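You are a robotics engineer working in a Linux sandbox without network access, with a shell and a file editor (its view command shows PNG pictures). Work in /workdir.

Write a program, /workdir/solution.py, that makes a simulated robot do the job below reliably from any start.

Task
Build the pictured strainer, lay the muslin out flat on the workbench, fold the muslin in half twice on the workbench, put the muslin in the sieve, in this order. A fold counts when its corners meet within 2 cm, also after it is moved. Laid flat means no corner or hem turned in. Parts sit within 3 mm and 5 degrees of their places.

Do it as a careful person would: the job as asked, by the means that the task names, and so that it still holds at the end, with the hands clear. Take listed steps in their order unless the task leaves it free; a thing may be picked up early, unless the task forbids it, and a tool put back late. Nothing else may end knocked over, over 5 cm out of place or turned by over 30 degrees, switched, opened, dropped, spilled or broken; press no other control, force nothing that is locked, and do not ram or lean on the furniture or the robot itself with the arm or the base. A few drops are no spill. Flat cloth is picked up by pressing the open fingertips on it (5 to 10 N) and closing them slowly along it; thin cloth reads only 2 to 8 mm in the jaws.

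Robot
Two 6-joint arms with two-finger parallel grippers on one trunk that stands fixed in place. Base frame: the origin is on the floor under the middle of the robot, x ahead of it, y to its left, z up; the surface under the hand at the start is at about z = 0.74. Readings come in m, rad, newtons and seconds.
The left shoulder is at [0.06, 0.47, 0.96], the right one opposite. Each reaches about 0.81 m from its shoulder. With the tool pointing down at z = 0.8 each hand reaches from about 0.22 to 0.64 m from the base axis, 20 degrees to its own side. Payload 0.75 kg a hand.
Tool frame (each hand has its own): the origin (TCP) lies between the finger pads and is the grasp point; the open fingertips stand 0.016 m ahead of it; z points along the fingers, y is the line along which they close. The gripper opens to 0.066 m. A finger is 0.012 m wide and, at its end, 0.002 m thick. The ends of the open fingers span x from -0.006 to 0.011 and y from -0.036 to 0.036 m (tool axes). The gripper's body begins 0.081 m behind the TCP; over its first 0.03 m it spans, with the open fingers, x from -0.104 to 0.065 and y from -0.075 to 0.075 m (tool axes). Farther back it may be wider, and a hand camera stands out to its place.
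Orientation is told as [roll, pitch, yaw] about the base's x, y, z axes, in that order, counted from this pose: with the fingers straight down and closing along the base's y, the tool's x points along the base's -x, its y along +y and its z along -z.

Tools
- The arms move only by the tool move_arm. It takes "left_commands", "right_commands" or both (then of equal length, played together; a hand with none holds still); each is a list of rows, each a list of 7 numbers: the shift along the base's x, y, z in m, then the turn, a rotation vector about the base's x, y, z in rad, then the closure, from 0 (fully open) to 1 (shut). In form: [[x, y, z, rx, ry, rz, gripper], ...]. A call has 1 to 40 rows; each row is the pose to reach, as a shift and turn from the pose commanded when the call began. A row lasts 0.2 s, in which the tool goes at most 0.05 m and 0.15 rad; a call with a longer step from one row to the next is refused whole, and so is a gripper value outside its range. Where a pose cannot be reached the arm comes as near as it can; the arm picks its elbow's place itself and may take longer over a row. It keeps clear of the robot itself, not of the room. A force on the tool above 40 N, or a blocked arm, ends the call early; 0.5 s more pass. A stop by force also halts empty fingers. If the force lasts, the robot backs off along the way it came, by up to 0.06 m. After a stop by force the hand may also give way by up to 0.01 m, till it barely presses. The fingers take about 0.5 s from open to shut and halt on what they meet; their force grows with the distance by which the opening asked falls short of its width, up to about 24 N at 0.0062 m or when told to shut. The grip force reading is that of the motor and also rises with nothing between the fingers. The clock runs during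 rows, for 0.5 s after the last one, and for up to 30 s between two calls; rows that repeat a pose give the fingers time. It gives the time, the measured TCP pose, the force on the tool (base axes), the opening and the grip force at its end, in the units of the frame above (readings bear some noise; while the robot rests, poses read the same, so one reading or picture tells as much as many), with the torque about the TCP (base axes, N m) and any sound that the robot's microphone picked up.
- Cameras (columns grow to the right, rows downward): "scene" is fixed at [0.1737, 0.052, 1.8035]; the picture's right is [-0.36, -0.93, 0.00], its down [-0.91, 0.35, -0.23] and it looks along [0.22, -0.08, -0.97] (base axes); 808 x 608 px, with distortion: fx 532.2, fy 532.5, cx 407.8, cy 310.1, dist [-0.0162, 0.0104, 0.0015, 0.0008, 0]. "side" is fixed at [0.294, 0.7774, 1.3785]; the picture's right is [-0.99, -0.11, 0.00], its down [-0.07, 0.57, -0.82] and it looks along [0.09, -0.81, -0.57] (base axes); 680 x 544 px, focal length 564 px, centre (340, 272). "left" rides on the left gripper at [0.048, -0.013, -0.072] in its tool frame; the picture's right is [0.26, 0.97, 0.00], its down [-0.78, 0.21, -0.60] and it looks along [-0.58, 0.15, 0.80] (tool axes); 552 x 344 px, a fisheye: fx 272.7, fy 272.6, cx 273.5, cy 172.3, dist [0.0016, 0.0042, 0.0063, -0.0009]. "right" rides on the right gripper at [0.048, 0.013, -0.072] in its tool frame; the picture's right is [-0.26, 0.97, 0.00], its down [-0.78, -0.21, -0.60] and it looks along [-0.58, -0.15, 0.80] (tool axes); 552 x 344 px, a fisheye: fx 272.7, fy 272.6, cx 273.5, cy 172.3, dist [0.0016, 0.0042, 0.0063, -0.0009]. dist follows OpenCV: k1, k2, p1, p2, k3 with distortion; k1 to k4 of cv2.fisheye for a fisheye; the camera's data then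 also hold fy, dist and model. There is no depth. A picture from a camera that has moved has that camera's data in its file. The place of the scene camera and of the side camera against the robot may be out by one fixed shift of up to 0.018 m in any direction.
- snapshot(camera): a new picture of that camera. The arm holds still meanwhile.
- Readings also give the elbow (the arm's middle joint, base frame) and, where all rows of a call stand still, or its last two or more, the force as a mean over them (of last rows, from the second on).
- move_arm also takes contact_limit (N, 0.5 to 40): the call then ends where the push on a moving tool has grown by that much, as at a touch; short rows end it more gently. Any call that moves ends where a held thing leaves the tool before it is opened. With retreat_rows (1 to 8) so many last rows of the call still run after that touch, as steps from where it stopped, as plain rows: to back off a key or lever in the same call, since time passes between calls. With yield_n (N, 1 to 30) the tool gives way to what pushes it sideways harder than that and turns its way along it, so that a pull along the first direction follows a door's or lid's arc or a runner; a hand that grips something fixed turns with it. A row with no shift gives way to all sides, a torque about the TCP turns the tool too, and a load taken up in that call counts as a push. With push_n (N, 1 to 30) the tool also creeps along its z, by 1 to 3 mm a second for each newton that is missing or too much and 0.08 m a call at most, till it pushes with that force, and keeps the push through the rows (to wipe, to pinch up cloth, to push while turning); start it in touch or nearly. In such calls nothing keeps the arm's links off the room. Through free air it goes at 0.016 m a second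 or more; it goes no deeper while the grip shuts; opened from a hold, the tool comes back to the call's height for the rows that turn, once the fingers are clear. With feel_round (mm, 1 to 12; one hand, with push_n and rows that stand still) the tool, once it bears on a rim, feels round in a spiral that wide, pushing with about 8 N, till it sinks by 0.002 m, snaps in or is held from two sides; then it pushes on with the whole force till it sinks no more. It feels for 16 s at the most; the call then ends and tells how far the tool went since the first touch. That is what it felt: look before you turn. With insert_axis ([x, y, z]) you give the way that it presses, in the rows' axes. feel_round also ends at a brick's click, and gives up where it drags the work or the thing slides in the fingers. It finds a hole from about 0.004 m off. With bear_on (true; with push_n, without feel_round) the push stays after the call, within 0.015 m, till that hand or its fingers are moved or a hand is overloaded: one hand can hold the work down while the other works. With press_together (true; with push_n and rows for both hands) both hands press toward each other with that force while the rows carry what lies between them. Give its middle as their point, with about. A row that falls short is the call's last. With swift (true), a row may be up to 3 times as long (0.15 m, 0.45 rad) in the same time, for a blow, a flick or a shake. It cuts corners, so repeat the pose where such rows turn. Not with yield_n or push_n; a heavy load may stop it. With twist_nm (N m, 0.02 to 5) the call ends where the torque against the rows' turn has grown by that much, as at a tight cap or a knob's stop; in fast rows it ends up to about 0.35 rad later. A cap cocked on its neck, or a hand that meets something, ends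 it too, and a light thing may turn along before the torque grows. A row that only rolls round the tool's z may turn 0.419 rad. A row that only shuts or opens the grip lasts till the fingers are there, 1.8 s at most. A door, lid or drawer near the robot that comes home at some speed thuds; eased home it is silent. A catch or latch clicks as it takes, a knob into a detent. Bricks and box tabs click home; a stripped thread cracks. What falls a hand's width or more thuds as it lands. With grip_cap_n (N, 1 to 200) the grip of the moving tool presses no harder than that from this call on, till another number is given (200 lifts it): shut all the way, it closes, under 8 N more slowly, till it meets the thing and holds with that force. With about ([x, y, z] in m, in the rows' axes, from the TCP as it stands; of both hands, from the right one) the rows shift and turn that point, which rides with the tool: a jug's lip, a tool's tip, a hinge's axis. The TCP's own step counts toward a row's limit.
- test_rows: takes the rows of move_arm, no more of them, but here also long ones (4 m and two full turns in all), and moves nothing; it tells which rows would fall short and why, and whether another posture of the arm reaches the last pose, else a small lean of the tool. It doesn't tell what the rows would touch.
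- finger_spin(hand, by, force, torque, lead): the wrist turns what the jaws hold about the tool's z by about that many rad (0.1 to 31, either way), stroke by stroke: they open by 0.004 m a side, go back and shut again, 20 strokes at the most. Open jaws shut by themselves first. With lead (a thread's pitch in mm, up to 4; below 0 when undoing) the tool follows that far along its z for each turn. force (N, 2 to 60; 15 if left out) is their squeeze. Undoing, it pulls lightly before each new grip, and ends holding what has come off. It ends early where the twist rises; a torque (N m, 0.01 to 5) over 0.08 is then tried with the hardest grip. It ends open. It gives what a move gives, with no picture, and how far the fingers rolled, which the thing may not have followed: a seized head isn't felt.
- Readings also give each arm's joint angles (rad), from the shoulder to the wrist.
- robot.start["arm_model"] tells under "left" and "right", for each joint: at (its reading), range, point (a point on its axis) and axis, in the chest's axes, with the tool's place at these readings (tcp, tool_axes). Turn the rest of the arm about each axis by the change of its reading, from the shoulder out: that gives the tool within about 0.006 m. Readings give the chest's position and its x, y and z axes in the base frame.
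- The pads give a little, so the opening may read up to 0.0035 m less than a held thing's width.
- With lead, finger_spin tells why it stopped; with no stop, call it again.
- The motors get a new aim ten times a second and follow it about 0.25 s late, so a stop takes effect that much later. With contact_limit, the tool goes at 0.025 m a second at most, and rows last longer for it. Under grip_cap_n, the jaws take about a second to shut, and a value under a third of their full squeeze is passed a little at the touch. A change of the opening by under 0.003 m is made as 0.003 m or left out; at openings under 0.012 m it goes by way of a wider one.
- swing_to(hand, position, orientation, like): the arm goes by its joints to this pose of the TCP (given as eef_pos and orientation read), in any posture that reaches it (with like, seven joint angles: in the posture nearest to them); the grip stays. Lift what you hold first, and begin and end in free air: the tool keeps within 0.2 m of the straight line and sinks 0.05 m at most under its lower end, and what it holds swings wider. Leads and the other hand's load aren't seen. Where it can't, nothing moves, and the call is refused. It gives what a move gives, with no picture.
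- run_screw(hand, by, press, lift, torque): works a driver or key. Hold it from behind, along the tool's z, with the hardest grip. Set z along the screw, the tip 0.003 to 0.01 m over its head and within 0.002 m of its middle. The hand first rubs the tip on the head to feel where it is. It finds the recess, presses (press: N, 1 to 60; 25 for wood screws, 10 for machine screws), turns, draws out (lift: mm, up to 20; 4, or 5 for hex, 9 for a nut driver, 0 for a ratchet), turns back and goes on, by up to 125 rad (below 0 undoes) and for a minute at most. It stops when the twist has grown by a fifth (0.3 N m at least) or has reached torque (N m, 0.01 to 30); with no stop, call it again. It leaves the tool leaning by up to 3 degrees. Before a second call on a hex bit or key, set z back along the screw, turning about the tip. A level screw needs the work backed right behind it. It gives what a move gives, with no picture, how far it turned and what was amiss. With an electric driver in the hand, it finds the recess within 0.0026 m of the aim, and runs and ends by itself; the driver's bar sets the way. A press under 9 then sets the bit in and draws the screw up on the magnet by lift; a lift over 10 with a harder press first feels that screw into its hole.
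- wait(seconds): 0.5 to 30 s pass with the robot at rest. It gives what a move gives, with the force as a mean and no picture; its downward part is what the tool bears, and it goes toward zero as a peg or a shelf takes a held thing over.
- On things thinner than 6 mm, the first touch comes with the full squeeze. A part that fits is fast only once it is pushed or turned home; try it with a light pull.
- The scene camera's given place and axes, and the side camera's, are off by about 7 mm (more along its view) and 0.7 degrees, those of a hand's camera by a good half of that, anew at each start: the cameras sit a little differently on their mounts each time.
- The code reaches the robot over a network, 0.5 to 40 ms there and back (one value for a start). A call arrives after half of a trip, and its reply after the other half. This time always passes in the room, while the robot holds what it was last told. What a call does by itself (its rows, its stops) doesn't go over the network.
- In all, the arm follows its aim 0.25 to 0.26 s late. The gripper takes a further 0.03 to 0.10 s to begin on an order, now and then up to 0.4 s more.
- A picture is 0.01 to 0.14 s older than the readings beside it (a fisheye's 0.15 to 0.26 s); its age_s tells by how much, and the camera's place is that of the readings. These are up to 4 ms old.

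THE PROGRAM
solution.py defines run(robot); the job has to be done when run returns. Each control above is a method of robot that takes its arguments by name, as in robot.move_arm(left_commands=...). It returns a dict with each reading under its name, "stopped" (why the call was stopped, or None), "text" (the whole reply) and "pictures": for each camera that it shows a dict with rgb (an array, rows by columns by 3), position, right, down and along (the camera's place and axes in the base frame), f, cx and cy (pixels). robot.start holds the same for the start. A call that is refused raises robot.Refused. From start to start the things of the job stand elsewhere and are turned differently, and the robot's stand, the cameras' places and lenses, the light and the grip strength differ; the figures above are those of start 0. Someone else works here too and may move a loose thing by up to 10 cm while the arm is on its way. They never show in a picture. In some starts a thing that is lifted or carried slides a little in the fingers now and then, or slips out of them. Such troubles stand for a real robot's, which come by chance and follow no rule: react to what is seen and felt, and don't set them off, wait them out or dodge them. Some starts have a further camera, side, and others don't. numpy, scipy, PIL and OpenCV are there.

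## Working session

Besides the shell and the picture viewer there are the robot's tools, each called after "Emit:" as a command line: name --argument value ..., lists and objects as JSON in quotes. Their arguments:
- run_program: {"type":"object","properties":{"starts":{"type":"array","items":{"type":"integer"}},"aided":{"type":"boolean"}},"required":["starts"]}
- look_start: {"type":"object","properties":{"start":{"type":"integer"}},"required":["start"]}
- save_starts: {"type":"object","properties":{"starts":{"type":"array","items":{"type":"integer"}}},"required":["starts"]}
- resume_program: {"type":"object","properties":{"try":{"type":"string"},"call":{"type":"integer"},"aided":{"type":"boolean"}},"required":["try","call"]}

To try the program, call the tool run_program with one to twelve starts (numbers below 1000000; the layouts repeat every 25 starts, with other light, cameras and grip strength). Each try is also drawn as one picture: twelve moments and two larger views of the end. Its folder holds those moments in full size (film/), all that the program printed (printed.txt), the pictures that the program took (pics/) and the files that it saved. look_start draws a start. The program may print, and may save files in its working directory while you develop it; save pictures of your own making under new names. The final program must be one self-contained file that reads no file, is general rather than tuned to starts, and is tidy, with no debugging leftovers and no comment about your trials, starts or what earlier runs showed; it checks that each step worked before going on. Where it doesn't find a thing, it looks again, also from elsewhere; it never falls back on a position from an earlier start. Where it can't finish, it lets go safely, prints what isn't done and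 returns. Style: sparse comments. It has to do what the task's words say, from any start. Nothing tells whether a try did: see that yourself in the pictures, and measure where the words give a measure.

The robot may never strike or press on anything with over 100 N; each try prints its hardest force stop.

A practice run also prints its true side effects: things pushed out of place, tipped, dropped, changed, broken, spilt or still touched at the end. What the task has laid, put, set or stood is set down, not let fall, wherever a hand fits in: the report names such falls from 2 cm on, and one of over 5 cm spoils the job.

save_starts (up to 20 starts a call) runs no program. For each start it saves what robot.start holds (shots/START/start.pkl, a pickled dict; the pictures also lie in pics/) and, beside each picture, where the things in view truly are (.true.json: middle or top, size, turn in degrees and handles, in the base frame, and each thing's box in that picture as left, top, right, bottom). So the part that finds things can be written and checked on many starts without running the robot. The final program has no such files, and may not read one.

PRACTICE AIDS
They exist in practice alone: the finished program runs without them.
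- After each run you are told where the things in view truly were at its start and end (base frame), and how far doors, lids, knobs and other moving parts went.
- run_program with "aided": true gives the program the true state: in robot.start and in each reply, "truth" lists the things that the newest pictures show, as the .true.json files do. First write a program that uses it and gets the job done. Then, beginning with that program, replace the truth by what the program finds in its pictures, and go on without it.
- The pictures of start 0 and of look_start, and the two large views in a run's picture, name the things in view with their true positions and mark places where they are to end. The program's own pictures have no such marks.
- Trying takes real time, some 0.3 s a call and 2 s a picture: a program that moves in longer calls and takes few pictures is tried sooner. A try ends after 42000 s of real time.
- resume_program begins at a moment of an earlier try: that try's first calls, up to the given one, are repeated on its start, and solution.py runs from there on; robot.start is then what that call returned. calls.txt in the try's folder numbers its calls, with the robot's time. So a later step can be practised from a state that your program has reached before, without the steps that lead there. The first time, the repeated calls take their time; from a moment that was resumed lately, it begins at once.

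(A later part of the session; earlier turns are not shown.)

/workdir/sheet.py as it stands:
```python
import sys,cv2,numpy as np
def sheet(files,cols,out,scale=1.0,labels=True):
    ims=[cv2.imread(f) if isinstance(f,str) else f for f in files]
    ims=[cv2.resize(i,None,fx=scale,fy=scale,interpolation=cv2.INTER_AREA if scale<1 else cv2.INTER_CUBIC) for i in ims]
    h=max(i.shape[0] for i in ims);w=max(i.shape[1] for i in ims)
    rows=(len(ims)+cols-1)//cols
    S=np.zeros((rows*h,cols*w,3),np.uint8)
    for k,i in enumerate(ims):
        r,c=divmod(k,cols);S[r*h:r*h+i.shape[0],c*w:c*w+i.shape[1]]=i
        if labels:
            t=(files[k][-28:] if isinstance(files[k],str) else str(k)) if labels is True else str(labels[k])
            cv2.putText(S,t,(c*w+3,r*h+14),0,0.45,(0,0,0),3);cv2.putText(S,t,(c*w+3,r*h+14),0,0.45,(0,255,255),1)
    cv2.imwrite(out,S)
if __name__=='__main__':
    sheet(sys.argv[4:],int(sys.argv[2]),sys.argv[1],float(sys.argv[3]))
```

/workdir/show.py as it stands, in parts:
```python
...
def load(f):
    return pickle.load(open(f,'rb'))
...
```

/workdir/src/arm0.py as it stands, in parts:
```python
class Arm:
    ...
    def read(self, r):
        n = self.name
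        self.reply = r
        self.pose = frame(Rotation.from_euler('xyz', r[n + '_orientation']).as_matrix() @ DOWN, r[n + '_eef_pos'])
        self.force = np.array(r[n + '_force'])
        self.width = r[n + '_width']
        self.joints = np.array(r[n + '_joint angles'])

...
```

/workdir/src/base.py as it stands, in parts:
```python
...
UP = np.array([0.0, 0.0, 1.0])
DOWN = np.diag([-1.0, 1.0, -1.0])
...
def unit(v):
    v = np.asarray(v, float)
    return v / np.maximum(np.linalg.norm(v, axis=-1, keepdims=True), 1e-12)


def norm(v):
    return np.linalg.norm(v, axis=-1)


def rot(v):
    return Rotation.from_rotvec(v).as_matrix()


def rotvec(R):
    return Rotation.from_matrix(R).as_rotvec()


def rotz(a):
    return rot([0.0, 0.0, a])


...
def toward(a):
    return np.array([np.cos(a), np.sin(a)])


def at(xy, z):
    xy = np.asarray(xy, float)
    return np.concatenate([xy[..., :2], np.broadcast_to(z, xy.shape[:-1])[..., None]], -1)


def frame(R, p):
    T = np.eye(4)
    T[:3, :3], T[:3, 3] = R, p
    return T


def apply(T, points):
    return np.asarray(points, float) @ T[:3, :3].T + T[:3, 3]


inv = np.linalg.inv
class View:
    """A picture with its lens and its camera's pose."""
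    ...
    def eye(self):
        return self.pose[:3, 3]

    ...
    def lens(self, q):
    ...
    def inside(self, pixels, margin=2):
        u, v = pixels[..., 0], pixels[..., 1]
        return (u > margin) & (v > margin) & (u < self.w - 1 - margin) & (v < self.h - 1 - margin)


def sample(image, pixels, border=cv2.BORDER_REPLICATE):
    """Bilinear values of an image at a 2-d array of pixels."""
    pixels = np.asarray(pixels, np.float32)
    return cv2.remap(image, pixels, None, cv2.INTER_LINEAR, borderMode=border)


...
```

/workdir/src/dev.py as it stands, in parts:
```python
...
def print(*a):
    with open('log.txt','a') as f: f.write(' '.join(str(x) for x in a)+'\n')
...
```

View /workdir/v/a.png

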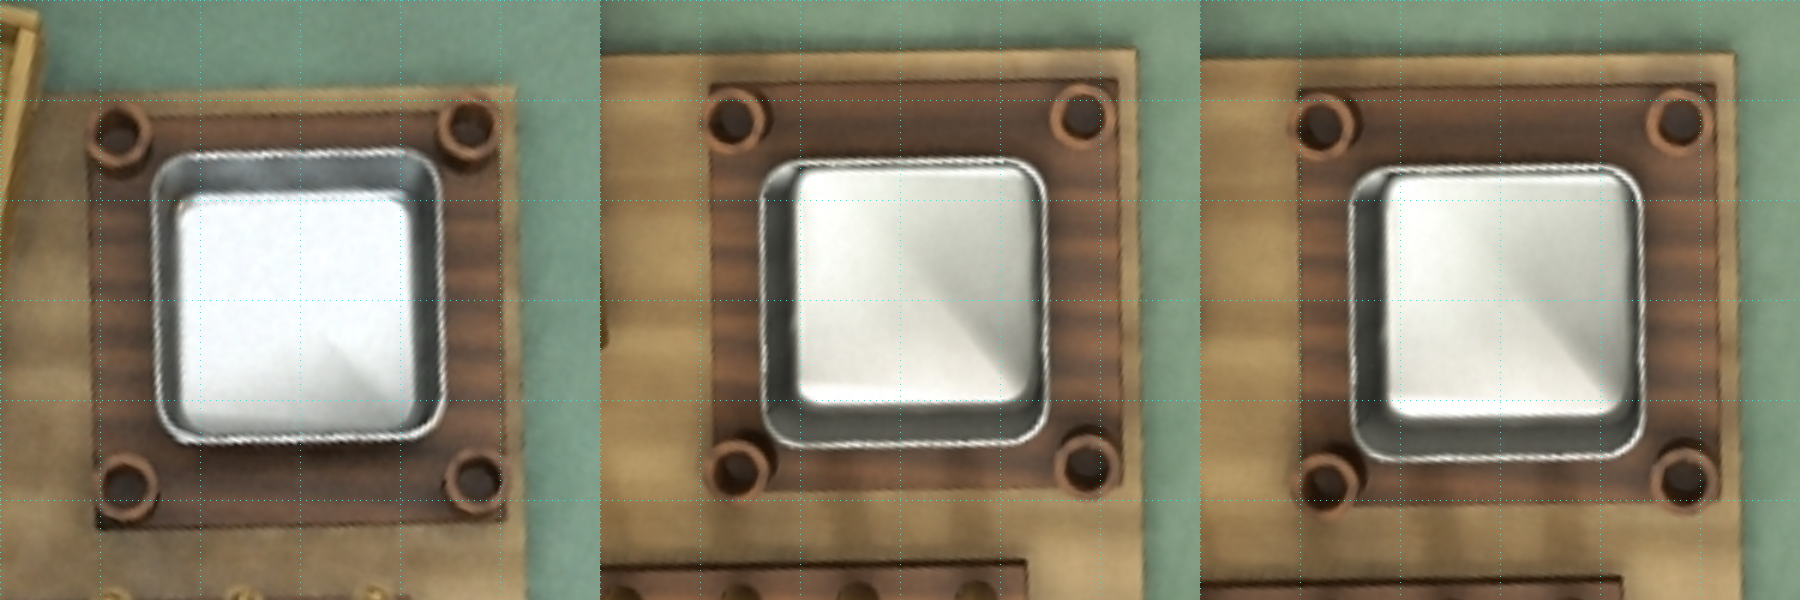

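```bash
cd /workdir; cat > src/edges.py <<'E'


RISE, RIDGE, STEP = 0, 1, 2


class Outline:
    """Points on a thing's edges, each with the edge's direction, its outward side and its look."""

    def __init__(self, points, along, out, kind):
        self.points = np.asarray(points, float)
        self.along = np.broadcast_to(along, self.points.shape).astype(float)
        self.out = np.broadcast_to(out, self.points.shape).astype(float)
        self.kind = np.broadcast_to(kind, len(self.points)).copy()

    def __len__(self):
        return len(self.points)

    def __getitem__(self, keep):
        return Outline(self.points[keep], self.along[keep], self.out[keep], self.kind[keep])

    def moved(self, T):
        return Outline(apply(T, self.points), self.along @ T[:3, :3].T, self.out @ T[:3, :3].T, self.kind)

    @staticmethod
    def join(parts):
        return Outline(*(np.concatenate([getattr(o, k) for o in parts]) for k in ('points', 'along', 'out', 'kind')))


def circle(centre, radius, kind, n=24):
    a = np.arange(n) * 2 * np.pi / n
    out = at(toward(a).T, 0.0)
    return Outline(np.asarray(centre) + radius * out, np.cross(UP, out), out, kind)


def line(a, b, out, kind, n=20):
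    a, b = np.asarray(a, float), np.asarray(b, float)
    return Outline(a + ((np.arange(n) + 0.5) / n)[:, None] * (b - a), unit(b - a), out, kind)


def quarter(k):
    return frame(rotz(k * np.pi / 2), np.zeros(3))


def square(half, z, kind, trim=0.0, n=20):
    side = line([half, trim - half, z], [half, half - trim, z], [1, 0, 0], kind, n)
    return Outline.join([side.moved(quarter(k)) for k in range(4)])


def shade(view):
    """The picture in smoothed log colour, so that edges count alike in light and shadow."""
    if not hasattr(view, 'log'):
        view.log = np.log(cv2.GaussianBlur(view.rgb.astype(np.float32), (0, 0), 0.7) + 24)
    return view.log


def trace(view, T, outline):
    """Pixels and outward picture normals of an outline whose pose in the camera is T."""
    q = apply(T, outline.points)
    px = view.lens(q)
    t = unit(view.lens(q + 1e-3 * outline.along @ T[:3, :3].T) - px)
    n = t[:, ::-1] * [1, -1]
    side = np.sum((view.lens(q + 1e-3 * outline.out @ T[:3, :3].T) - px) * n, -1)
    return px, n * np.where(side < 0, -1, 1)[:, None], view.inside(px, 3) & (q[:, 2] > 0.01)


def response(view, px, n, kind, offsets):
    """How well each offset along the normals looks like the edge's kind."""
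    t = n[:, ::-1] * [1, -1]

    def colour(shift):
        where = px[:, None] + (offsets + shift)[None, :, None] * n[:, None]
        return sum(sample(shade(view), where + s * t[:, None]) for s in (-1.0, 0.0, 1.0)) / 3

    step = colour(1.0) - colour(-1.0)
    out = np.where((kind == RISE)[:, None], step[..., :2].mean(-1),
                   np.sqrt(np.mean(step ** 2, -1) + 4 * np.var(step, -1)))
    if np.any(kind == RIDGE):
        mid = colour(0.0)[..., 1:].mean(-1)
        ridge = mid - 0.5 * (colour(-2.2) + colour(2.2))[..., 1:].mean(-1)
        out = np.where((kind == RIDGE)[:, None], ridge, out)
    return np.maximum(out, 0.0)


def match(view, T, outline, reach, hidden=None):
    """Nearest edges in the picture: the kept model points, their pixels, normals and weights."""
    px, n, ok = trace(view, T, outline)
    if hidden is not None:
        ok &= sample(hidden, px[None])[0] == 0
    if not ok.any():
        return outline.points[ok], px[ok], n[ok], np.zeros(0)
    outline, px, n = outline[ok], px[ok], n[ok]
    offsets = np.arange(-reach - 0.5, reach + 0.51, 0.5)
    r = response(view, px, n, outline.kind, offsets)
    peak = (r[:, 1:-1] >= r[:, :-2]) & (r[:, 1:-1] >= r[:, 2:])
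    best = 1 + np.argmax(np.sqrt(r[:, 1:-1]) * peak * np.exp(-0.4 * (offsets[1:-1] / reach) ** 2), 1)
    i = np.arange(len(px))
    a, b, c = r[i, best - 1], r[i, best], r[i, best + 1]
    shift = offsets[best] + 0.25 * np.clip((c - a) / np.maximum(2 * b - a - c, 1e-6), -1, 1)
    weight = np.clip((b - 0.02) / 0.1, 0, 1) * peak.any(1)
    ok = weight > 0
    return outline.points[ok], (px + shift[:, None] * n)[ok], n[ok], weight[ok]


def misfit(view, T, found):
    points, px, n, _ = found
    return np.sum((view.lens(apply(T, points)) - px) * n, -1)


def nudge(x):
    return frame(rot(x[3:6]), x[:3])


def solve(residual, x, sigma, weight, scale, rounds=4):
    """Robust Gauss-Newton steps with a prior of spread sigma about zero; gives x and its covariance."""
    x, prior = np.array(x, float), np.diag(1 / np.asarray(sigma, float) ** 2)
    for _ in range(rounds):
        r = residual(x)
        J = np.stack([(residual(x + d) - r) / 1e-6 for d in np.eye(len(x)) * 1e-6], -1)
        w = weight / (1 + (r / scale) ** 2) ** 2
        H = J.T @ (J * w[:, None]) + prior
        x -= np.linalg.solve(H, J.T @ (w * r) + prior @ x)
    return x, inv(H)


def refine(sights, x, sigma, reaches=(5, 3, 2)):
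    """Fits x to edges. A sight is (view, outline, hidden mask, function of x giving the outline's pose in the camera).

    Gives x, its covariance, and for each sight the matches that agree with the fit.
    """
    for reach in reaches:
        found = [match(view, pose(x), outline, reach, hidden) for view, outline, hidden, pose in sights]

        def residual(y):
            return np.concatenate([misfit(s[0], s[3](y), f) for s, f in zip(sights, found)])

        x, cov = solve(residual, x, sigma, np.concatenate([f[3] for f in found]), 0.4 * reach + 0.2, 3)
    good = [np.abs(misfit(s[0], s[3](x), f)) < 1.0 for s, f in zip(sights, found)]
    return x, cov, [tuple(a[g] for a in f) for f, g in zip(found, good)]


def sweep(view, poses, outline, hidden=None):
    """Edge scores of an outline for many poses in the camera."""
    if not hasattr(view, 'slopes'):
        soft = cv2.GaussianBlur(shade(view), (0, 0), 1.3)
        grey = soft[..., :2].mean(-1)
        blue = soft[..., 1:].mean(-1)
        view.slopes = np.dstack([cv2.Sobel(grey, -1, 1, 0) / 4, cv2.Sobel(grey, -1, 0, 1) / 4,
                                 cv2.GaussianBlur(np.maximum(blue - cv2.GaussianBlur(blue, (0, 0), 2.5), 0), (0, 0), 0.8)])
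    slopes = view.slopes if hidden is None else view.slopes * (hidden == 0)[..., None]
    scores = []
    for k in range(0, len(poses), 500):
        T = np.asarray(poses[k:k + 500])
        turn = T[:, :3, :3].transpose(0, 2, 1)
        q = outline.points @ turn + T[:, None, :3, 3]
        px = view.lens(q)
        n = unit(view.lens(q + 1e-3 * outline.along @ turn) - px)[..., ::-1] * [1, -1]
        n *= np.sign(np.sum((view.lens(q + 1e-3 * outline.out @ turn) - px) * n, -1))[..., None]
        s = sample(slopes, px, cv2.BORDER_CONSTANT)
        across, lengthwise = np.sum(s[..., :2] * n, -1), np.abs(s[..., 0] * n[..., 1] - s[..., 1] * n[..., 0])
        r = np.where(outline.kind == RISE, across - 0.5 * lengthwise, np.abs(across) - lengthwise)
        r = np.where(outline.kind == RIDGE, 1.5 * s[..., 2], r)
        scores.append(np.clip(r, -0.03, 0.12).mean(1))
    return np.concatenate(scores)


def fingers(view):
    """Mask of the black, colourless parts of the robot in a picture."""
    rgb = cv2.GaussianBlur(view.rgb, (0, 0), 1.0).astype(np.float32)
    top = rgb.max(-1)
    dark = ((top < 85) & (rgb[..., 0] - rgb[..., 2] < 4 + 0.12 * top)).astype(np.uint8)
    labels, n = ndimage.label(cv2.morphologyEx(dark, cv2.MORPH_OPEN, np.ones((3, 3), np.uint8)))
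    big = np.bincount(labels.ravel()) > 2500
    big[0] = False
    return cv2.dilate(big[labels].astype(np.uint8), np.ones((9, 9), np.uint8))
E
cat > devlib.py <<'E'
import sys,pickle,glob,json,cv2,numpy as np
from show import *
exec(open('/workdir/src/edges.py').read())
def truth0(s):
    return json.load(open(f'/workdir/shots/{s%25}/pics/000_scene.true.json'))['things']
def named(T): return {t['name']:t for t in T[::-1]}
def overlay(v,items,scale=2,box=None):
    im=cv2.resize(v.rgb[...,::-1],None,fx=scale,fy=scale,interpolation=cv2.INTER_CUBIC)
    for px,col in items:
        for p in px:
            if np.all(np.abs(p)<3000): cv2.circle(im,(int((p[0]+.5)*scale*8-4),int((p[1]+.5)*scale*8-4)),8,col,-1,cv2.LINE_AA,3)
    if box is not None:
        x0,y0,x1,y1=[int(b*scale) for b in box];im=im[max(y0,0):y1,max(x0,0):x1]
    return im
E
cat > t2.py <<'E'
from devlib import *
def model(d):
    s,ri,ro,zs,ph,pz,rh,rz,bz=d
    parts=[]
    for k in range(4):
        parts+=[circle([s,s,zs],ri,RISE).moved(quarter(k))]
        c=circle([s,s,zs],ro,RISE);c.out*=-1;parts.append(c.moved(quarter(k)))
    parts.append(square(ph,pz,RISE,0.035,16))
    parts.append(square(rh,rz,RIDGE,0.022,16))
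    return Outline.join(parts)
d0=np.array([0.088,0.0105,0.0155,0.028,0.104,0.008,0.071,0.045,0])
res=[];ims=[]
for s in (0,10,12):
    out,st=load(f'runs/006_start{s}/cal.pkl');T=named(truth0(s))
    S=frame(rotz(np.radians(T['drip stand']['yaw']+90)),[*T['drip stand']['centre'][:2],0.748])
    M=model(d0)
    for name,k,pose,aim,q,F,Tq in out:
        cam,tag,pic,_=load(f'runs/006_start{s}/snap{k:03d}.pkl');v=View(pic);hid=fingers(v)
        T0=inv(v.pose)@S
        g=[frame(rot([a,b,c]),[0,0,0]) for a in np.arange(-.14,.141,.011) for b in np.arange(-.14,.141,.011) for c in np.arange(-.09,.091,.03)]
        sc=sweep(v,[x@T0 for x in g],M[::2],hid);G=g[np.argmax(sc)]
        x,cov,f=refine([(v,M,hid,lambda x:nudge(x)@G@T0)],np.zeros(6),[.02]*3+[.1]*3,(6,4,3,2,2))
        Tc=nudge(x)@G@T0
        cam_true=S@inv(Tc)
        tool=cam_true@inv(v.pose)@pose
        print(s,name,k,round(sc.max(),3),len(f[0][0]),round(misfit(v,Tc,f[0]).std(),2),'dp',np.round((tool[:3,3]-pose[:3,3])*1000,1),'dR',np.round(np.degrees(rotvec(tool[:3,:3]@pose[:3,:3].T)),1),'sd',np.round(np.sqrt(np.diag(cov))[3:]*57,2)) if s==0 else 0
        res.append((s,name,k,v,hid,Tc,S,pose,aim,q,F,Tq,len(f[0][0])))
        if s==0 and k%5==0: ims.append(overlay(v,[(v.lens(apply(Tc,M.points)),(0,0,255)),(f[0][1],(0,255,0))],1.15))
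sheet(ims,3,'v/a.png',1.0,False)
pickle.dump(res,open('cal_res.pkl','wb'))
E
time python3 t2.py
```

```text
0 left 2 0.035 111 0.35 dp [ 5.4 16.9 -8.6] dR [-0.5  2.9  1. ] sd [0.25 0.46 0.18]
0 left 3 0.061 193 0.42 dp [ -5.4  17.2 -10.5] dR [-1.2  2.   0.1] sd [0.25 0.4  0.17]
0 left 4 0.055 152 0.33 dp [ 3.2  7.7 -0.8] dR [0.1 3.1 1.8] sd [0.33 0.22 0.16]
0 left 5 0.059 217 0.46 dp [ 2.5 10.9 -5.5] dR [ 0.5  2.8 -0.2] sd [0.24 0.3  0.19]
0 left 6 0.061 199 0.49 dp [ 3.9  7.3 -3.9] dR [-0.2  2.4  1.1] sd [0.34 0.26 0.14]
0 left 7 0.061 180 0.39 dp [ 1.7  7.6 -5. ] dR [-0.4  2.3  0.7] sd [0.3  0.24 0.15]
0 left 8 0.07 220 0.44 dp [ 1.7 15.3 -5.9] dR [0.3 2.1 0.4] sd [0.29 0.27 0.13]
0 left 9 0.041 155 0.39 dp [ 6.  16.7 -5.4] dR [1.  2.2 1.9] sd [0.2  0.22 0.14]
0 left 10 0.041 139 0.45 dp [ -3.   10.3 -24.5] dR [-0.5 -0.5  1.2] sd [0.4  0.27 0.19]
0 left 11 0.059 172 0.51 dp [  2.2  13.2 -22.3] dR [-1.5  0.6  1.1] sd [0.31 0.22 0.18]
0 left 12 0.065 232 0.47 dp [ 0.7 10.8 -5.3] dR [-0.6  3.   0. ] sd [0.25 0.29 0.13]
0 left 13 0.036 127 0.32 dp [ 4.4 14.4 -5.9] dR [0.8 2.9 1. ] sd [0.21 0.33 0.18]
0 left 14 0.046 153 0.5 dp [ -4.   12.8 -15.6] dR [-1.9  1.1  0.8] sd [0.32 0.29 0.21]
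0 left 15 0.068 198 0.37 dp [ 1.8 11.9 -4.4] dR [-0.6  2.5  0.4] sd [0.29 0.21 0.13]
0 left 16 0.06 189 0.41 dp [-0.4  7.1 -7.8] dR [-0.4  2.   1.6] sd [0.3  0.22 0.15]
0 left 17 0.033 136 0.37 dp [  0.8  10.1 -13. ] dR [1.6 2.8 0.9] sd [0.35 0.22 0.21]
0 right 18 0.049 178 0.46 dp [ 3.3  4.4 -8.9] dR [ 1.5 -0.1 -0.5] sd [0.2  0.16 0.11]
0 right 19 0.045 146 0.48 dp [ 6.  -1.8  1.4] dR [-0.9  0.7  0.2] sd [0.22 0.27 0.23]
0 right 20 0.049 160 0.48 dp [5.8 0.8 1. ] dR [-0.1  1.7  0. ] sd [0.37 0.34 0.15]
0 right 21 0.038 116 0.36 dp [3.2 2.6 2.2] dR [-1.1  1.1 -0.6] sd [0.22 0.33 0.17]
0 right 22 0.071 205 0.43 dp [3.2 0.2 1.9] dR [-0.1  1.5  0.2] sd [0.24 0.21 0.11]
0 right 23 0.053 222 0.41 dp [4.  2.6 1. ] dR [-0.5  1.6 -0.3] sd [0.25 0.2  0.12]
0 right 24 0.053 178 0.44 dp [ 2.5 -0.2  0.3] dR [-0.7  1.3 -0.2] sd [0.24 0.17 0.1 ]
0 right 25 0.046 148 0.43 dp [ 5.2 -6.3  0.1] dR [-0.4  0.4  0.1] sd [0.23 0.4  0.25]
0 right 26 0.042 155 0.35 dp [ 7.9 -7.7 -9.3] dR [2.1 1.3 0.5] sd [0.31 0.38 0.17]
0 right 27 0.063 201 0.44 dp [3.3 1.3 0.2] dR [0.2 1.  0.1] sd [0.23 0.17 0.09]
0 right 28 0.042 134 0.41 dp [ 5.7 -4.6  1.5] dR [-0.5  1.2 -0.4] sd [0.18 0.23 0.22]
0 right 29 0.064 204 0.47 dp [ 3.1  1.  -1.2] dR [-0.3  0.9 -0.2] sd [0.27 0.22 0.12]
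0 right 30 0.043 135 0.41 dp [ 6.4 -2.9  2.7] dR [-0.6  1.2  0.1] sd [0.19 0.26 0.22]
0 right 31 0.047 154 0.43 dp [ 6.5 -2.4  1.2] dR [-0.3  0.9  0.2] sd [0.23 0.33 0.29]
0 right 32 0.023 99 0.34 dp [ 11.8 -12.5  -8. ] dR [3. 1. 0.] sd [0.66 0.22 0.25]
0 right 33 0.048 139 0.37 dp [ 1.7  1.5 -0.8] dR [-0.5  0.4 -0.1] sd [0.3  0.33 0.18]
real	0m25.522s
user	0m22.847s
sys	0m2.619s
```

View /workdir/v/a.png

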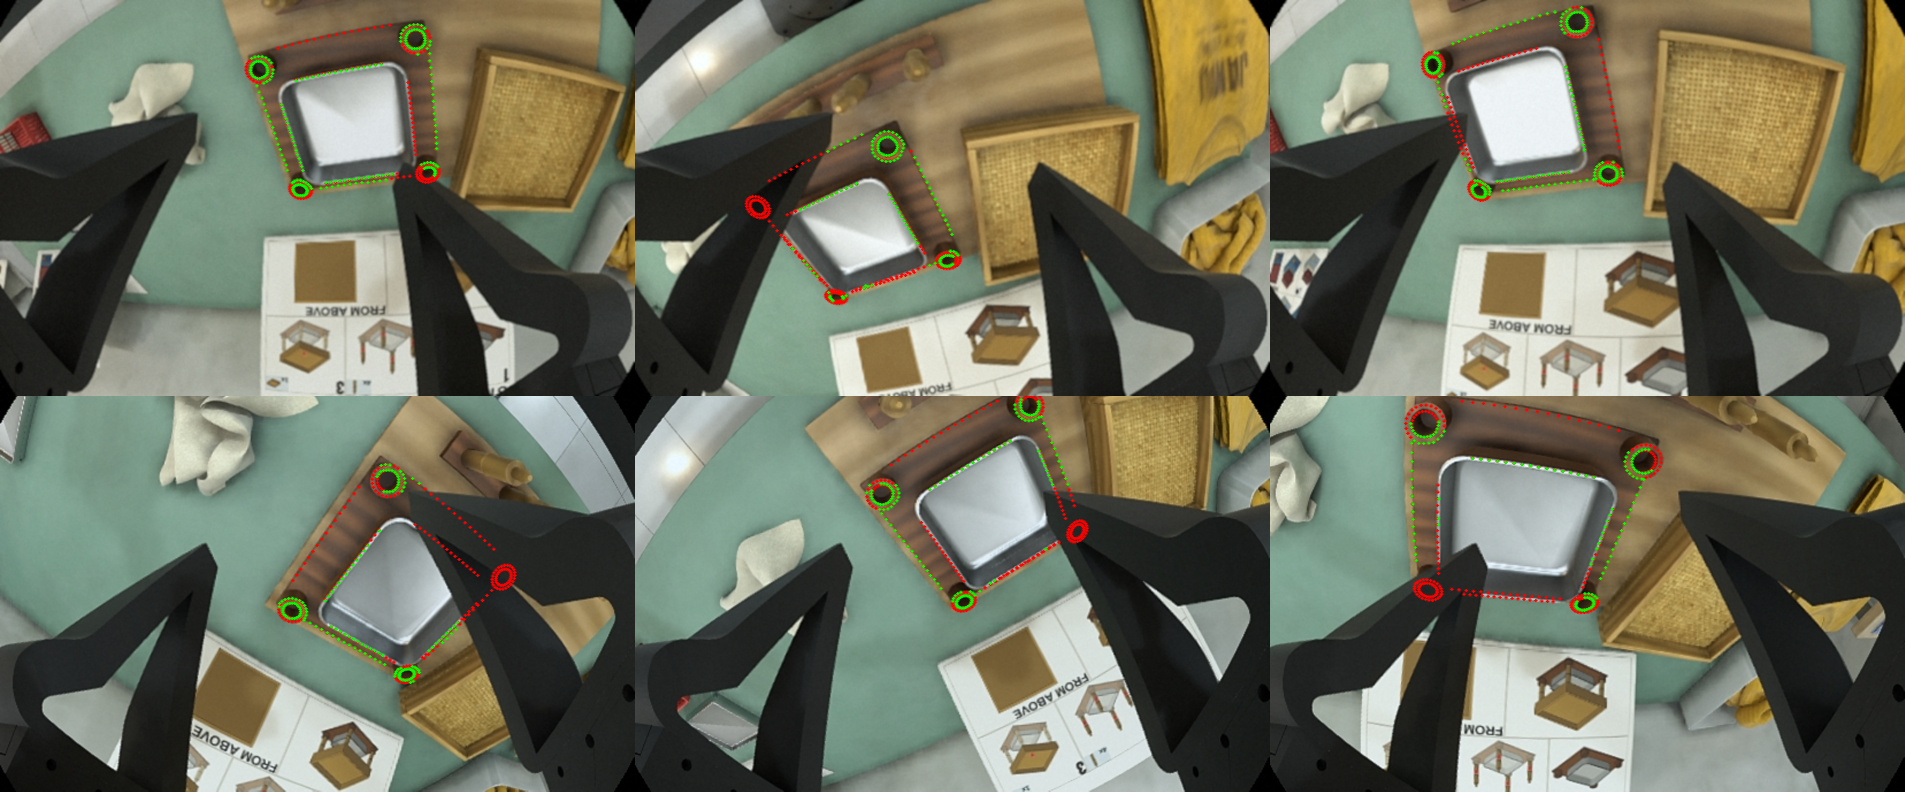

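```bash
cd /workdir; cat > t3.py <<'E'
from devlib import *
def model(d):
    s,ri,ro,zs,ph,pz,rh,rz,bu,bw,ru,rw,rhu,rhw,rrz=d
    parts=[]
    for k in range(4):
        parts+=[circle([s,s,zs],ri,RISE).moved(quarter(k))]
        c=circle([s,s,zs],ro,RISE);c.out*=-1;parts.append(c.moved(quarter(k)))
    parts.append(square(ph,pz,RISE,0.035,16))
    parts.append(square(rh,rz,RIDGE,0.022,16))
    u0,u1,w0,w1=bu-.155,bu+.155,bw-.235,bw+.235
    parts+=[line([u0,w0,0],[u0,w1,0],[-1,0,0],STEP,30),line([u0,w0,0],[u1,w0,0],[0,-1,0],STEP,24),line([u1,w0,0],[u1,w0+.22,0],[1,0,0],STEP,16),line([u0,w1,0],[u0+.07,w1,0],[0,1,0],STEP,12)]
    u0,u1,w0,w1=ru-rhu,ru+rhu,rw-rhw,rw+rhw
    parts+=[line([u0,w0,rrz],[u0,w1,rrz],[-1,0,0],RISE,20),line([u0,w0,rrz],[u1,w0,rrz],[0,-1,0],RISE,5),line([u1,w0,rrz],[u1,w1,rrz],[1,0,0],RISE,20),line([u0,w1,rrz],[u1,w1,rrz],[0,1,0],RISE,5)]
    return Outline.join(parts)
d=np.array([0.088,0.0105,0.0155,0.028,0.104,0.008,0.071,0.045,-.036,.12,-.16,.055,.016,.112,.012])
res=[list(r) for r in load('cal_res.pkl')]
for it,reach in enumerate((7,6,5,4,3,3,2,2,2)):
    M=model(d);Ms=[model(d+e).points for e in np.eye(len(d))*1e-6]
    Hs=np.eye(len(d))/0.005**2;gs=np.zeros(len(d));keep=[];tot=[]
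    for r in res:
        v,hid,Tc=r[3:6]
        pts,px,n,w=match(v,Tc,M,reach,hid)
        idx=np.array([np.argmin(norm(M.points-p)) for p in pts])
        f=lambda T,P:np.sum((v.lens(apply(T,P))-px)*n,-1)
        e=f(Tc,pts);w=w/(1+(e/(.4*reach+.2))**2)**2
        A=np.stack([(f(nudge(x)@Tc,pts)-e)/1e-6 for x in np.eye(6)*1e-6],-1);B=np.stack([(f(Tc,P[idx])-e)/1e-6 for P in Ms],-1)
        Haa=A.T@(A*w[:,None])+np.eye(6)*100;Hab=A.T@(B*w[:,None]);ga=A.T@(w*e)
        Hs+=B.T@(B*w[:,None])-Hab.T@np.linalg.solve(Haa,Hab);gs+=B.T@(w*e)-Hab.T@np.linalg.solve(Haa,ga)
        keep.append((Haa,Hab,ga));tot.append((np.abs(e)<.7).sum());r[12]=tot[-1]
    dd=-np.linalg.solve(Hs,gs);d=d+dd
    for r,(Haa,Hab,ga) in zip(res,keep): r[5]=nudge(-np.linalg.solve(Haa,ga+Hab@dd))@r[5]
    print(np.mean(tot).round(),np.round(d*1000,1))
pickle.dump(res,open('cal_res2.pkl','wb'))
M=model(d);ims=[]
for r in res[3::16]:
    v,hid,Tc=r[3:6];f=match(v,Tc,M,1,hid)
    ims.append(overlay(v,[(v.lens(apply(Tc,M.points)),(0,0,255)),(f[1],(0,255,0))],1.15))
sheet(ims,3,'v/a.png',1.0,False)
E
time python3 t3.py
```

```text
164.0 [  88.1   10.4   16.7   29.4  105.4    6.    70.    46.3  -35.3  119.9
 -159.2   55.9   17.4  113.    10.4]
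236.0 [  87.9   10.4   16.8   29.7  105.5    5.3   69.8   46.6  -34.9  119.9
 -159.2   56.8   18.5  113.8    9. ]
249.0 [  87.8   10.4   16.8   29.8  105.4    5.    69.7   46.6  -34.7  119.9
 -159.8   57.6   19.4  114.4    8.5]
258.0 [  87.7   10.4   16.7   29.7  105.4    4.9   69.7   46.6  -34.6  120.
 -160.    58.2   19.7  114.9    8.6]
262.0 [  87.7   10.4   16.7   29.8  105.3    4.9   69.6   46.7  -34.5  120.
 -160.    58.6   19.7  115.4    8.9]
262.0 [  87.7   10.4   16.7   29.9  105.3    5.    69.6   46.7  -34.5  120.
 -160.    59.2   19.8  115.9    9.2]
264.0 [  87.6   10.4   16.7   30.   105.3    5.1   69.6   46.8  -34.4  119.9
 -160.    59.4   19.7  116.1    9.5]
264.0 [  87.6   10.4   16.7   30.   105.3    5.2   69.5   46.9  -34.4  119.9
 -160.    59.5   19.7  116.3    9.7]
264.0 [  87.6   10.4   16.7   30.1  105.3    5.3   69.5   46.9  -34.4  119.9
 -160.    59.6   19.7  116.3    9.9]
real	0m10.103s
user	0m8.981s
sys	0m1.097s
```

View /workdir/v/a.png

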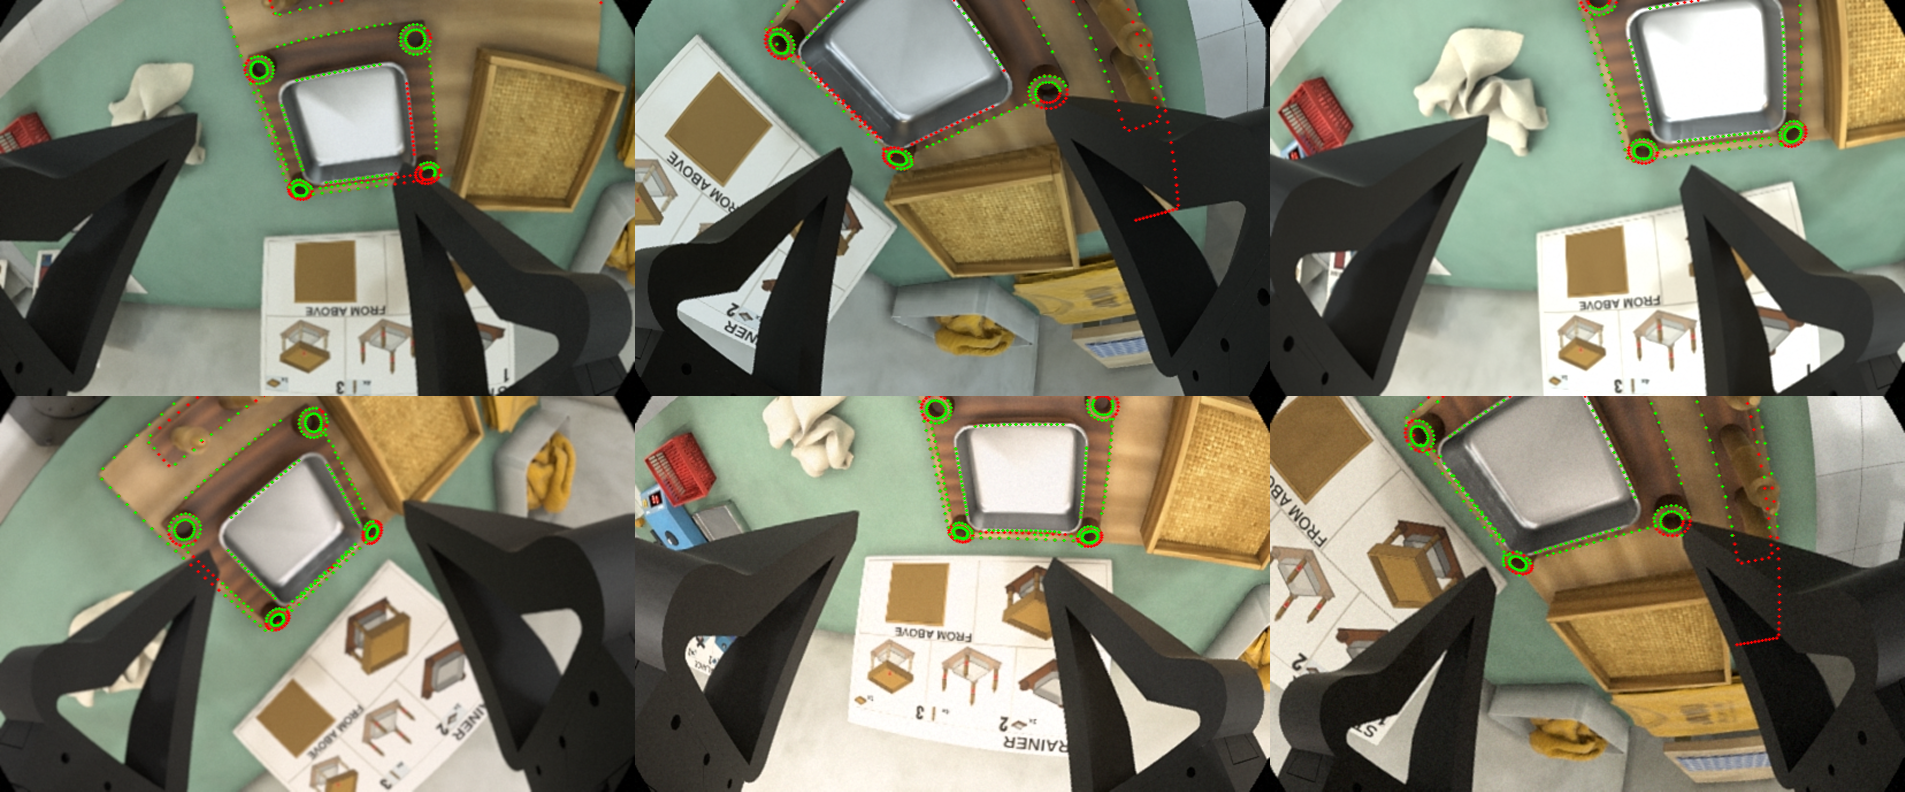

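```bash
cd /workdir; cat > t4.py <<'E'
from devlib import *
np.set_printoptions(linewidth=200,suppress=True)
def chain(name,q):
    s=-1 if name=='left' else 1
    q=[s*q[0],q[1],q[3],s*q[4],q[5],s*q[6]]
    p=np.array([.06,-s*.47,.96]);R=np.eye(3);axes=[];pts=[]
    for a,ax,link in zip(q,(2,1,1,2,1,2),([0,0,0],[.06,0,.3],[0,0,.3],[0,0,0],[0,0,0],[0,0,.2])):
        axes.append(R[:,ax]);pts.append(p);R=R@rot(np.eye(3)[ax]*a);p=p+R@link
    return np.array(axes),np.array(pts),frame(R,p)
def grav(axes,pts,T):
    ms=[(0.8,(pts[1]+pts[2])/2,2),(0.6,(pts[2]+pts[3])/2,3),(0.9,pts[3]+.07*T[:3,2],6)]
    return np.array([sum(m*9.8*axes[i]@np.cross(c-pts[i],-UP) for m,c,n in ms if i<n) for i in range(6)])
res=load('cal_res2.pkl')
for s in (0,10,12):
  for name in ('left','right'):
    rs=[r for r in res if r[0]==s and r[1]==name and r[12]>150]
    data=[]
    for r in rs:
        v,hid,Tc,S,pose,aim,q,F,Tq=r[3:12]
        axes,pts,T=chain(name,q)
        J=np.vstack([np.cross(axes,T[:3,3]-pts).T,axes.T])
        dq=np.linalg.solve(J,np.r_[aim[:3,3]-pose[:3,3],rotvec(aim[:3,:3]@pose[:3,:3].T)])
        data.append((axes,pts,pose,inv(pose)@v.pose,S,Tc,grav(axes,pts,T),dq,J))
    print(s,name,len(rs),'fk err',np.round(1000*np.abs(T[:3,3]-pose[:3,3]).max(),1))
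    def resid(x,mode):
        out=[]
        for axes,pts,pose,mount,S,Tc,g,dq,J in data:
            d=x[:6].copy()
            if mode>=1:d+=x[15:21]*g/np.array([1,5,2.5,.6,.6,1])
            if mode>=2:d+=x[21:27]*np.tanh(g/.1)
            if mode>=3:d+=x[27:33]*dq*100
            T=pose
            for i in range(5,-1,-1):
                Rr=rot(axes[i]*d[i]);T=frame(Rr,pts[i]-Rr@pts[i])@T
            cam=T@mount@nudge(x[6:12]);obs=S@frame(rotz(x[14]),[x[12],x[13],0])@inv(Tc)
            mid=obs[:3,3]*.5+S[:3,3]*.5
            E=cam@inv(obs);out+=[(apply(E,mid)-mid)*1000,rotvec(E[:3,:3])*200]
        return np.concatenate(out)
    sig=np.r_[[.03]*6,[.004]*3,[.007]*3,.0005,.0005,.005,[.02]*6,[.01]*6,[.005]*6]
    for mode in range(4):
        o=optimize.least_squares(lambda x:np.r_[resid(x,mode),x/sig*.7],np.zeros(33),loss='soft_l1')
        e=resid(o.x,mode).reshape(-1,6)
        print('  mode',mode,'rms mm',e[:,:3].std(0).round(1),'deg',(e[:,3:].std(0)/200*57.3).round(2),'off',np.degrees(o.x[:6]).round(1),'mnt',(o.x[6:9]*1000).round(1),np.degrees(o.x[9:12]).round(1),*[np.degrees(o.x[15+6*m:21+6*m]).round(1) for m in range(mode)])
E
time python3 t4.py
```

```text
0 left 16 fk err 0.6
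  mode 0 rms mm [0.7 1.7 0.7] deg [0.16 0.17 0.26] off [ 1.1  0.3 -0.3 -2.2  1.8 -0.7] mnt [4.3 1.3 3.9] [0.3 0.4 0.2]
  mode 1 rms mm [0.7 1.7 0.7] deg [0.16 0.17 0.26] off [ 1.2  0.9 -0.7 -2.3  1.8 -0.6] mnt [4.2 1.1 3. ] [0.2 0.4 0.2] [-0.  -0.3  0.1 -0.3  0.2  0. ]
  mode 2 rms mm [0.7 1.7 0.7] deg [0.16 0.17 0.26] off [ 1.2  0.8 -0.7 -2.3  1.8 -0.6] mnt [4.2 1.1 2.9] [0.2 0.4 0.2] [ 0.  -0.3  0.2 -0.1  0.4 -0. ] [-0.   0.1 -0.1 -0.  -0.1  0. ]
  mode 3 rms mm [0.5 1.3 0.8] deg [0.18 0.18 0.2 ] off [ 1.1  0.6 -0.6 -2.   1.5 -0.5] mnt [2.7 2.1 2.7] [0.4 0.2 0.1] [ 0.  -0.3  0.4 -0.1  0.6 -0. ] [ 0.   0.1 -0.1 -0.  -0.1  0. ] [-0.3 -0.  -0.1 -0.1  0.   0. ]
0 right 15 fk err 0.7
  mode 0 rms mm [0.8 1.  0.7] deg [0.15 0.14 0.1 ] off [-0.6  0.3 -0.4  0.6  1.3 -0.7] mnt [0.7 7.7 2.3] [0.2 0.2 0.1]
  mode 1 rms mm [0.8 0.8 0.5] deg [0.15 0.16 0.1 ] off [-0.6  1.  -0.4  0.6  1.4 -0.8] mnt [0.9 7.6 1.5] [0.2 0.2 0.1] [-0.  -0.3 -0.2 -0.3  0.4  0. ]
  mode 2 rms mm [0.8 0.8 0.5] deg [0.15 0.16 0.1 ] off [-0.6  0.9 -0.4  0.5  1.4 -0.8] mnt [1.  7.5 1.5] [0.2 0.2 0.1] [ 0.  -0.3 -0.2 -0.2 -0.1 -0. ] [-0.   0.1 -0.  -0.   0.2  0. ]
  mode 3 rms mm [0.7 0.7 0.4] deg [0.14 0.15 0.08] off [-0.5  0.8 -0.4  0.4  1.4 -0.7] mnt [1.7 7.4 2.2] [0.3 0.3 0.1] [-0.  -0.3 -0.2 -0.3 -0.6  0. ] [ 0.   0.1 -0.   0.   0.3  0. ] [-0.2 -0.  -0.1 -0.   0.1 -0. ]
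10 left 16 fk err 0.3
  mode 0 rms mm [0.8 1.  0.7] deg [0.24 0.13 0.13] off [ 1.  -0.4  0.4 -3.8 -1.3 -1.2] mnt [ 0.2 -2.2 -0.9] [-0.4 -0.2 -0.2]
  mode 1 rms mm [0.7 1.  0.6] deg [0.24 0.15 0.12] off [ 1.  -1.  -0.3 -3.8 -1.3 -1.3] mnt [-0.2 -2.6  0.2] [-0.3 -0.2 -0.2] [-0.   0.3  0.6  0.6 -0.1  0. ]
  mode 2 rms mm [0.7 1.  0.6] deg [0.24 0.15 0.12] off [ 1.  -0.9 -0.3 -3.8 -1.3 -1.3] mnt [-0.2 -2.7  0.2] [-0.3 -0.2 -0.2] [ 0.   0.3  0.6  0.4 -0.1  0. ] [-0.  -0.1 -0.   0.1 -0.   0. ]
  mode 3 rms mm [0.6 0.9 0.6] deg [0.24 0.16 0.12] off [ 1.1 -0.8 -0.2 -3.6 -1.4 -1.1] mnt [-0.3 -2.9 -0.2] [-0.2 -0.2 -0.2] [ 0.   0.2  0.6  0.3 -0.1 -0. ] [-0.  -0.1 -0.   0.  -0.   0. ] [ 0.  -0.  -0.  -0.1  0.   0.1]
10 right 16 fk err 1.1
  mode 0 rms mm [1.  1.1 0.9] deg [0.2  0.24 0.22] off [-0.8 -0.3  0.7  3.6 -1.6 -1.4] mnt [ 2.3  5.8 -4.8] [-0.1 -0.1 -0.2]
  mode 1 rms mm [1.  1.1 0.8] deg [0.17 0.23 0.22] off [-0.8 -0.4  1.7  3.6 -1.6 -1.4] mnt [ 2.3  5.2 -4.2] [-0.1 -0.1 -0.2] [ 0.   0.1 -0.7  0.2  0.6  0. ]
  mode 2 rms mm [1.  1.1 0.9] deg [0.17 0.23 0.22] off [-0.8 -0.4  1.5  3.6 -1.6 -1.4] mnt [ 2.3  5.2 -4.3] [-0.1 -0.1 -0.2] [-0.   0.1 -0.7  0.5  0.4 -0. ] [ 0.  -0.   0.1 -0.1  0.   0. ]
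  mode 3 rms mm [0.8 1.  0.9] deg [0.15 0.22 0.17] off [-0.8 -0.4  1.1  3.4 -1.6 -1.5] mnt [ 2.6  4.8 -3.5] [ 0.1 -0.  -0.1] [-0.  -0.  -0.3  0.2  0.3 -0. ] [ 0.  -0.   0.1  0.   0.2 -0. ] [-0.2 -0.  -0.  -0.1  0.  -0.1]
12 left 16 fk err 0.1
  mode 0 rms mm [0.6 1.  0.7] deg [0.13 0.1  0.1 ] off [-0.1  0.7 -1.2  0.6  2.  -0.7] mnt [-2.   1.1 -1.3] [0.1 0.3 0.2]
  mode 1 rms mm [0.6 1.  0.6] deg [0.12 0.1  0.09] off [-0.   1.2 -1.7  0.6  2.1 -0.7] mnt [-2.1  0.5 -1.4] [0.1 0.3 0.2] [ 0.  -0.3  0.2  0.1  0.2  0. ]
  mode 2 rms mm [0.6 1.  0.6] deg [0.12 0.1  0.09] off [-0.1  1.1 -1.7  0.6  2.1 -0.7] mnt [-2.1  0.6 -1.5] [0.1 0.3 0.2] [-0.  -0.3  0.3  0.3  0.5 -0. ] [ 0.   0.1 -0.2 -0.1 -0.1  0. ]
  mode 3 rms mm [0.5 0.9 0.7] deg [0.12 0.1  0.08] off [-0.1  1.  -1.4  0.8  2.  -0.6] mnt [-2.5  0.9 -1.5] [0.2 0.3 0.2] [-0.  -0.3  0.2  0.1  0.5 -0. ] [ 0.   0.1 -0.1 -0.1 -0.1  0. ] [-0.1 -0.  -0.  -0.1  0.   0. ]
12 right 16 fk err 0.4
  mode 0 rms mm [1.  0.8 0.7] deg [0.17 0.17 0.15] off [-0.7  0.3 -1.   1.2  2.1 -4. ] mnt [-1.8 -0.5 -1.8] [0.  0.2 0. ]
  mode 1 rms mm [0.9 0.7 0.6] deg [0.2  0.15 0.16] off [-0.7  0.8 -0.9  1.1  2.3 -4. ] mnt [-1.7 -1.3 -1.7] [0.  0.3 0.1] [-0.  -0.2 -0.4  0.   0.7  0. ]
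  mode 2 rms mm [0.9 0.7 0.6] deg [0.2  0.15 0.16] off [-0.7  0.7 -0.8  1.   2.4 -4. ] mnt [-1.6 -1.4 -1.5] [0.  0.3 0.1] [-0.  -0.2 -0.4 -0.4  0.   0. ] [-0.   0.1 -0.1  0.1  0.2  0. ]
  mode 3 rms mm [0.9 0.6 0.6] deg [0.17 0.14 0.14] off [-0.7  0.6 -0.8  1.1  2.3 -3.9] mnt [-1.4 -1.4 -1.3] [0.1 0.3 0. ] [ 0.  -0.2 -0.4 -0.4 -0.  -0. ] [ 0.   0.1 -0.1  0.1  0.2  0. ] [-0.1 -0.  -0.  -0.1  0.  -0.1]
real	0m26.319s
user	0m25.828s
sys	0m0.372s
```

```bash
cd /workdir
cat > t5.py <<'E'
from devlib import *
ims=[]
for h in ('left','right'):
    acc=[]
    for s in range(25):
        st=load(f'shots/{s}/start.pkl');v=View(st['pictures'][h]);acc.append(v.rgb.astype(float))
        pose=frame(Rotation.from_euler('xyz',st[h+'_orientation']).as_matrix()@DOWN,st[h+'_eef_pos'])
        m=inv(pose)@v.pose
        if s<3:print(h,m[:3].round(4).tolist(),v.f,v.c,v.dist)
    v.rgb=(255*(v.rgb/255.)**0.5).astype(np.uint8)
    P=np.array([[a,b,.016] for a in(-.006,.006) for b in(-.033,.033,.035,-.035)])
    ims.append(overlay(v,[(v.lens(apply(inv(m),P)),(0,0,255))],1.7))
sheet(ims,2,'v/a.png',1.0,False)
E
python3 t5.py
```

```text
left [[0.2561, -0.7762, -0.5761, 0.0476], [0.9666, 0.2061, 0.1521, -0.0119], [0.0007, -0.5958, 0.8031, -0.0734]] [272.7 272.6] [273.5 172.3] [ 0.0016  0.0042  0.0063 -0.0009]
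left [[0.2578, -0.7744, -0.5778, 0.0475], [0.9662, 0.2055, 0.1556, -0.0121], [-0.0018, -0.5984, 0.8012, -0.0732]] [272.7 272.6] [273.5 172.3] [ 0.0016  0.0042  0.0063 -0.0009]
left [[0.2547, -0.7761, -0.5769, 0.0477], [0.967, 0.2038, 0.1528, -0.0122], [-0.001, -0.5968, 0.8024, -0.0733]] [272.7 272.6] [273.5 172.3] [ 0.0016  0.0042  0.0063 -0.0009]
right [[-0.257, -0.7758, -0.5762, 0.0485], [0.9664, -0.2063, -0.1533, 0.0136], [0.0, -0.5963, 0.8028, -0.0718]] [272.7 272.6] [273.5 172.3] [ 0.0016  0.0042  0.0063 -0.0009]
right [[-0.2549, -0.775, -0.5783, 0.0485], [0.967, -0.2057, -0.1505, 0.0135], [-0.0023, -0.5976, 0.8018, -0.0719]] [272.7 272.6] [273.5 172.3] [ 0.0016  0.0042  0.0063 -0.0009]
right [[-0.257, -0.7752, -0.5771, 0.0484], [0.9664, -0.2061, -0.1535, 0.0135], [0.0001, -0.5972, 0.8021, -0.072]] [272.7 272.6] [273.5 172.3] [ 0.0016  0.0042  0.0063 -0.0009]
```

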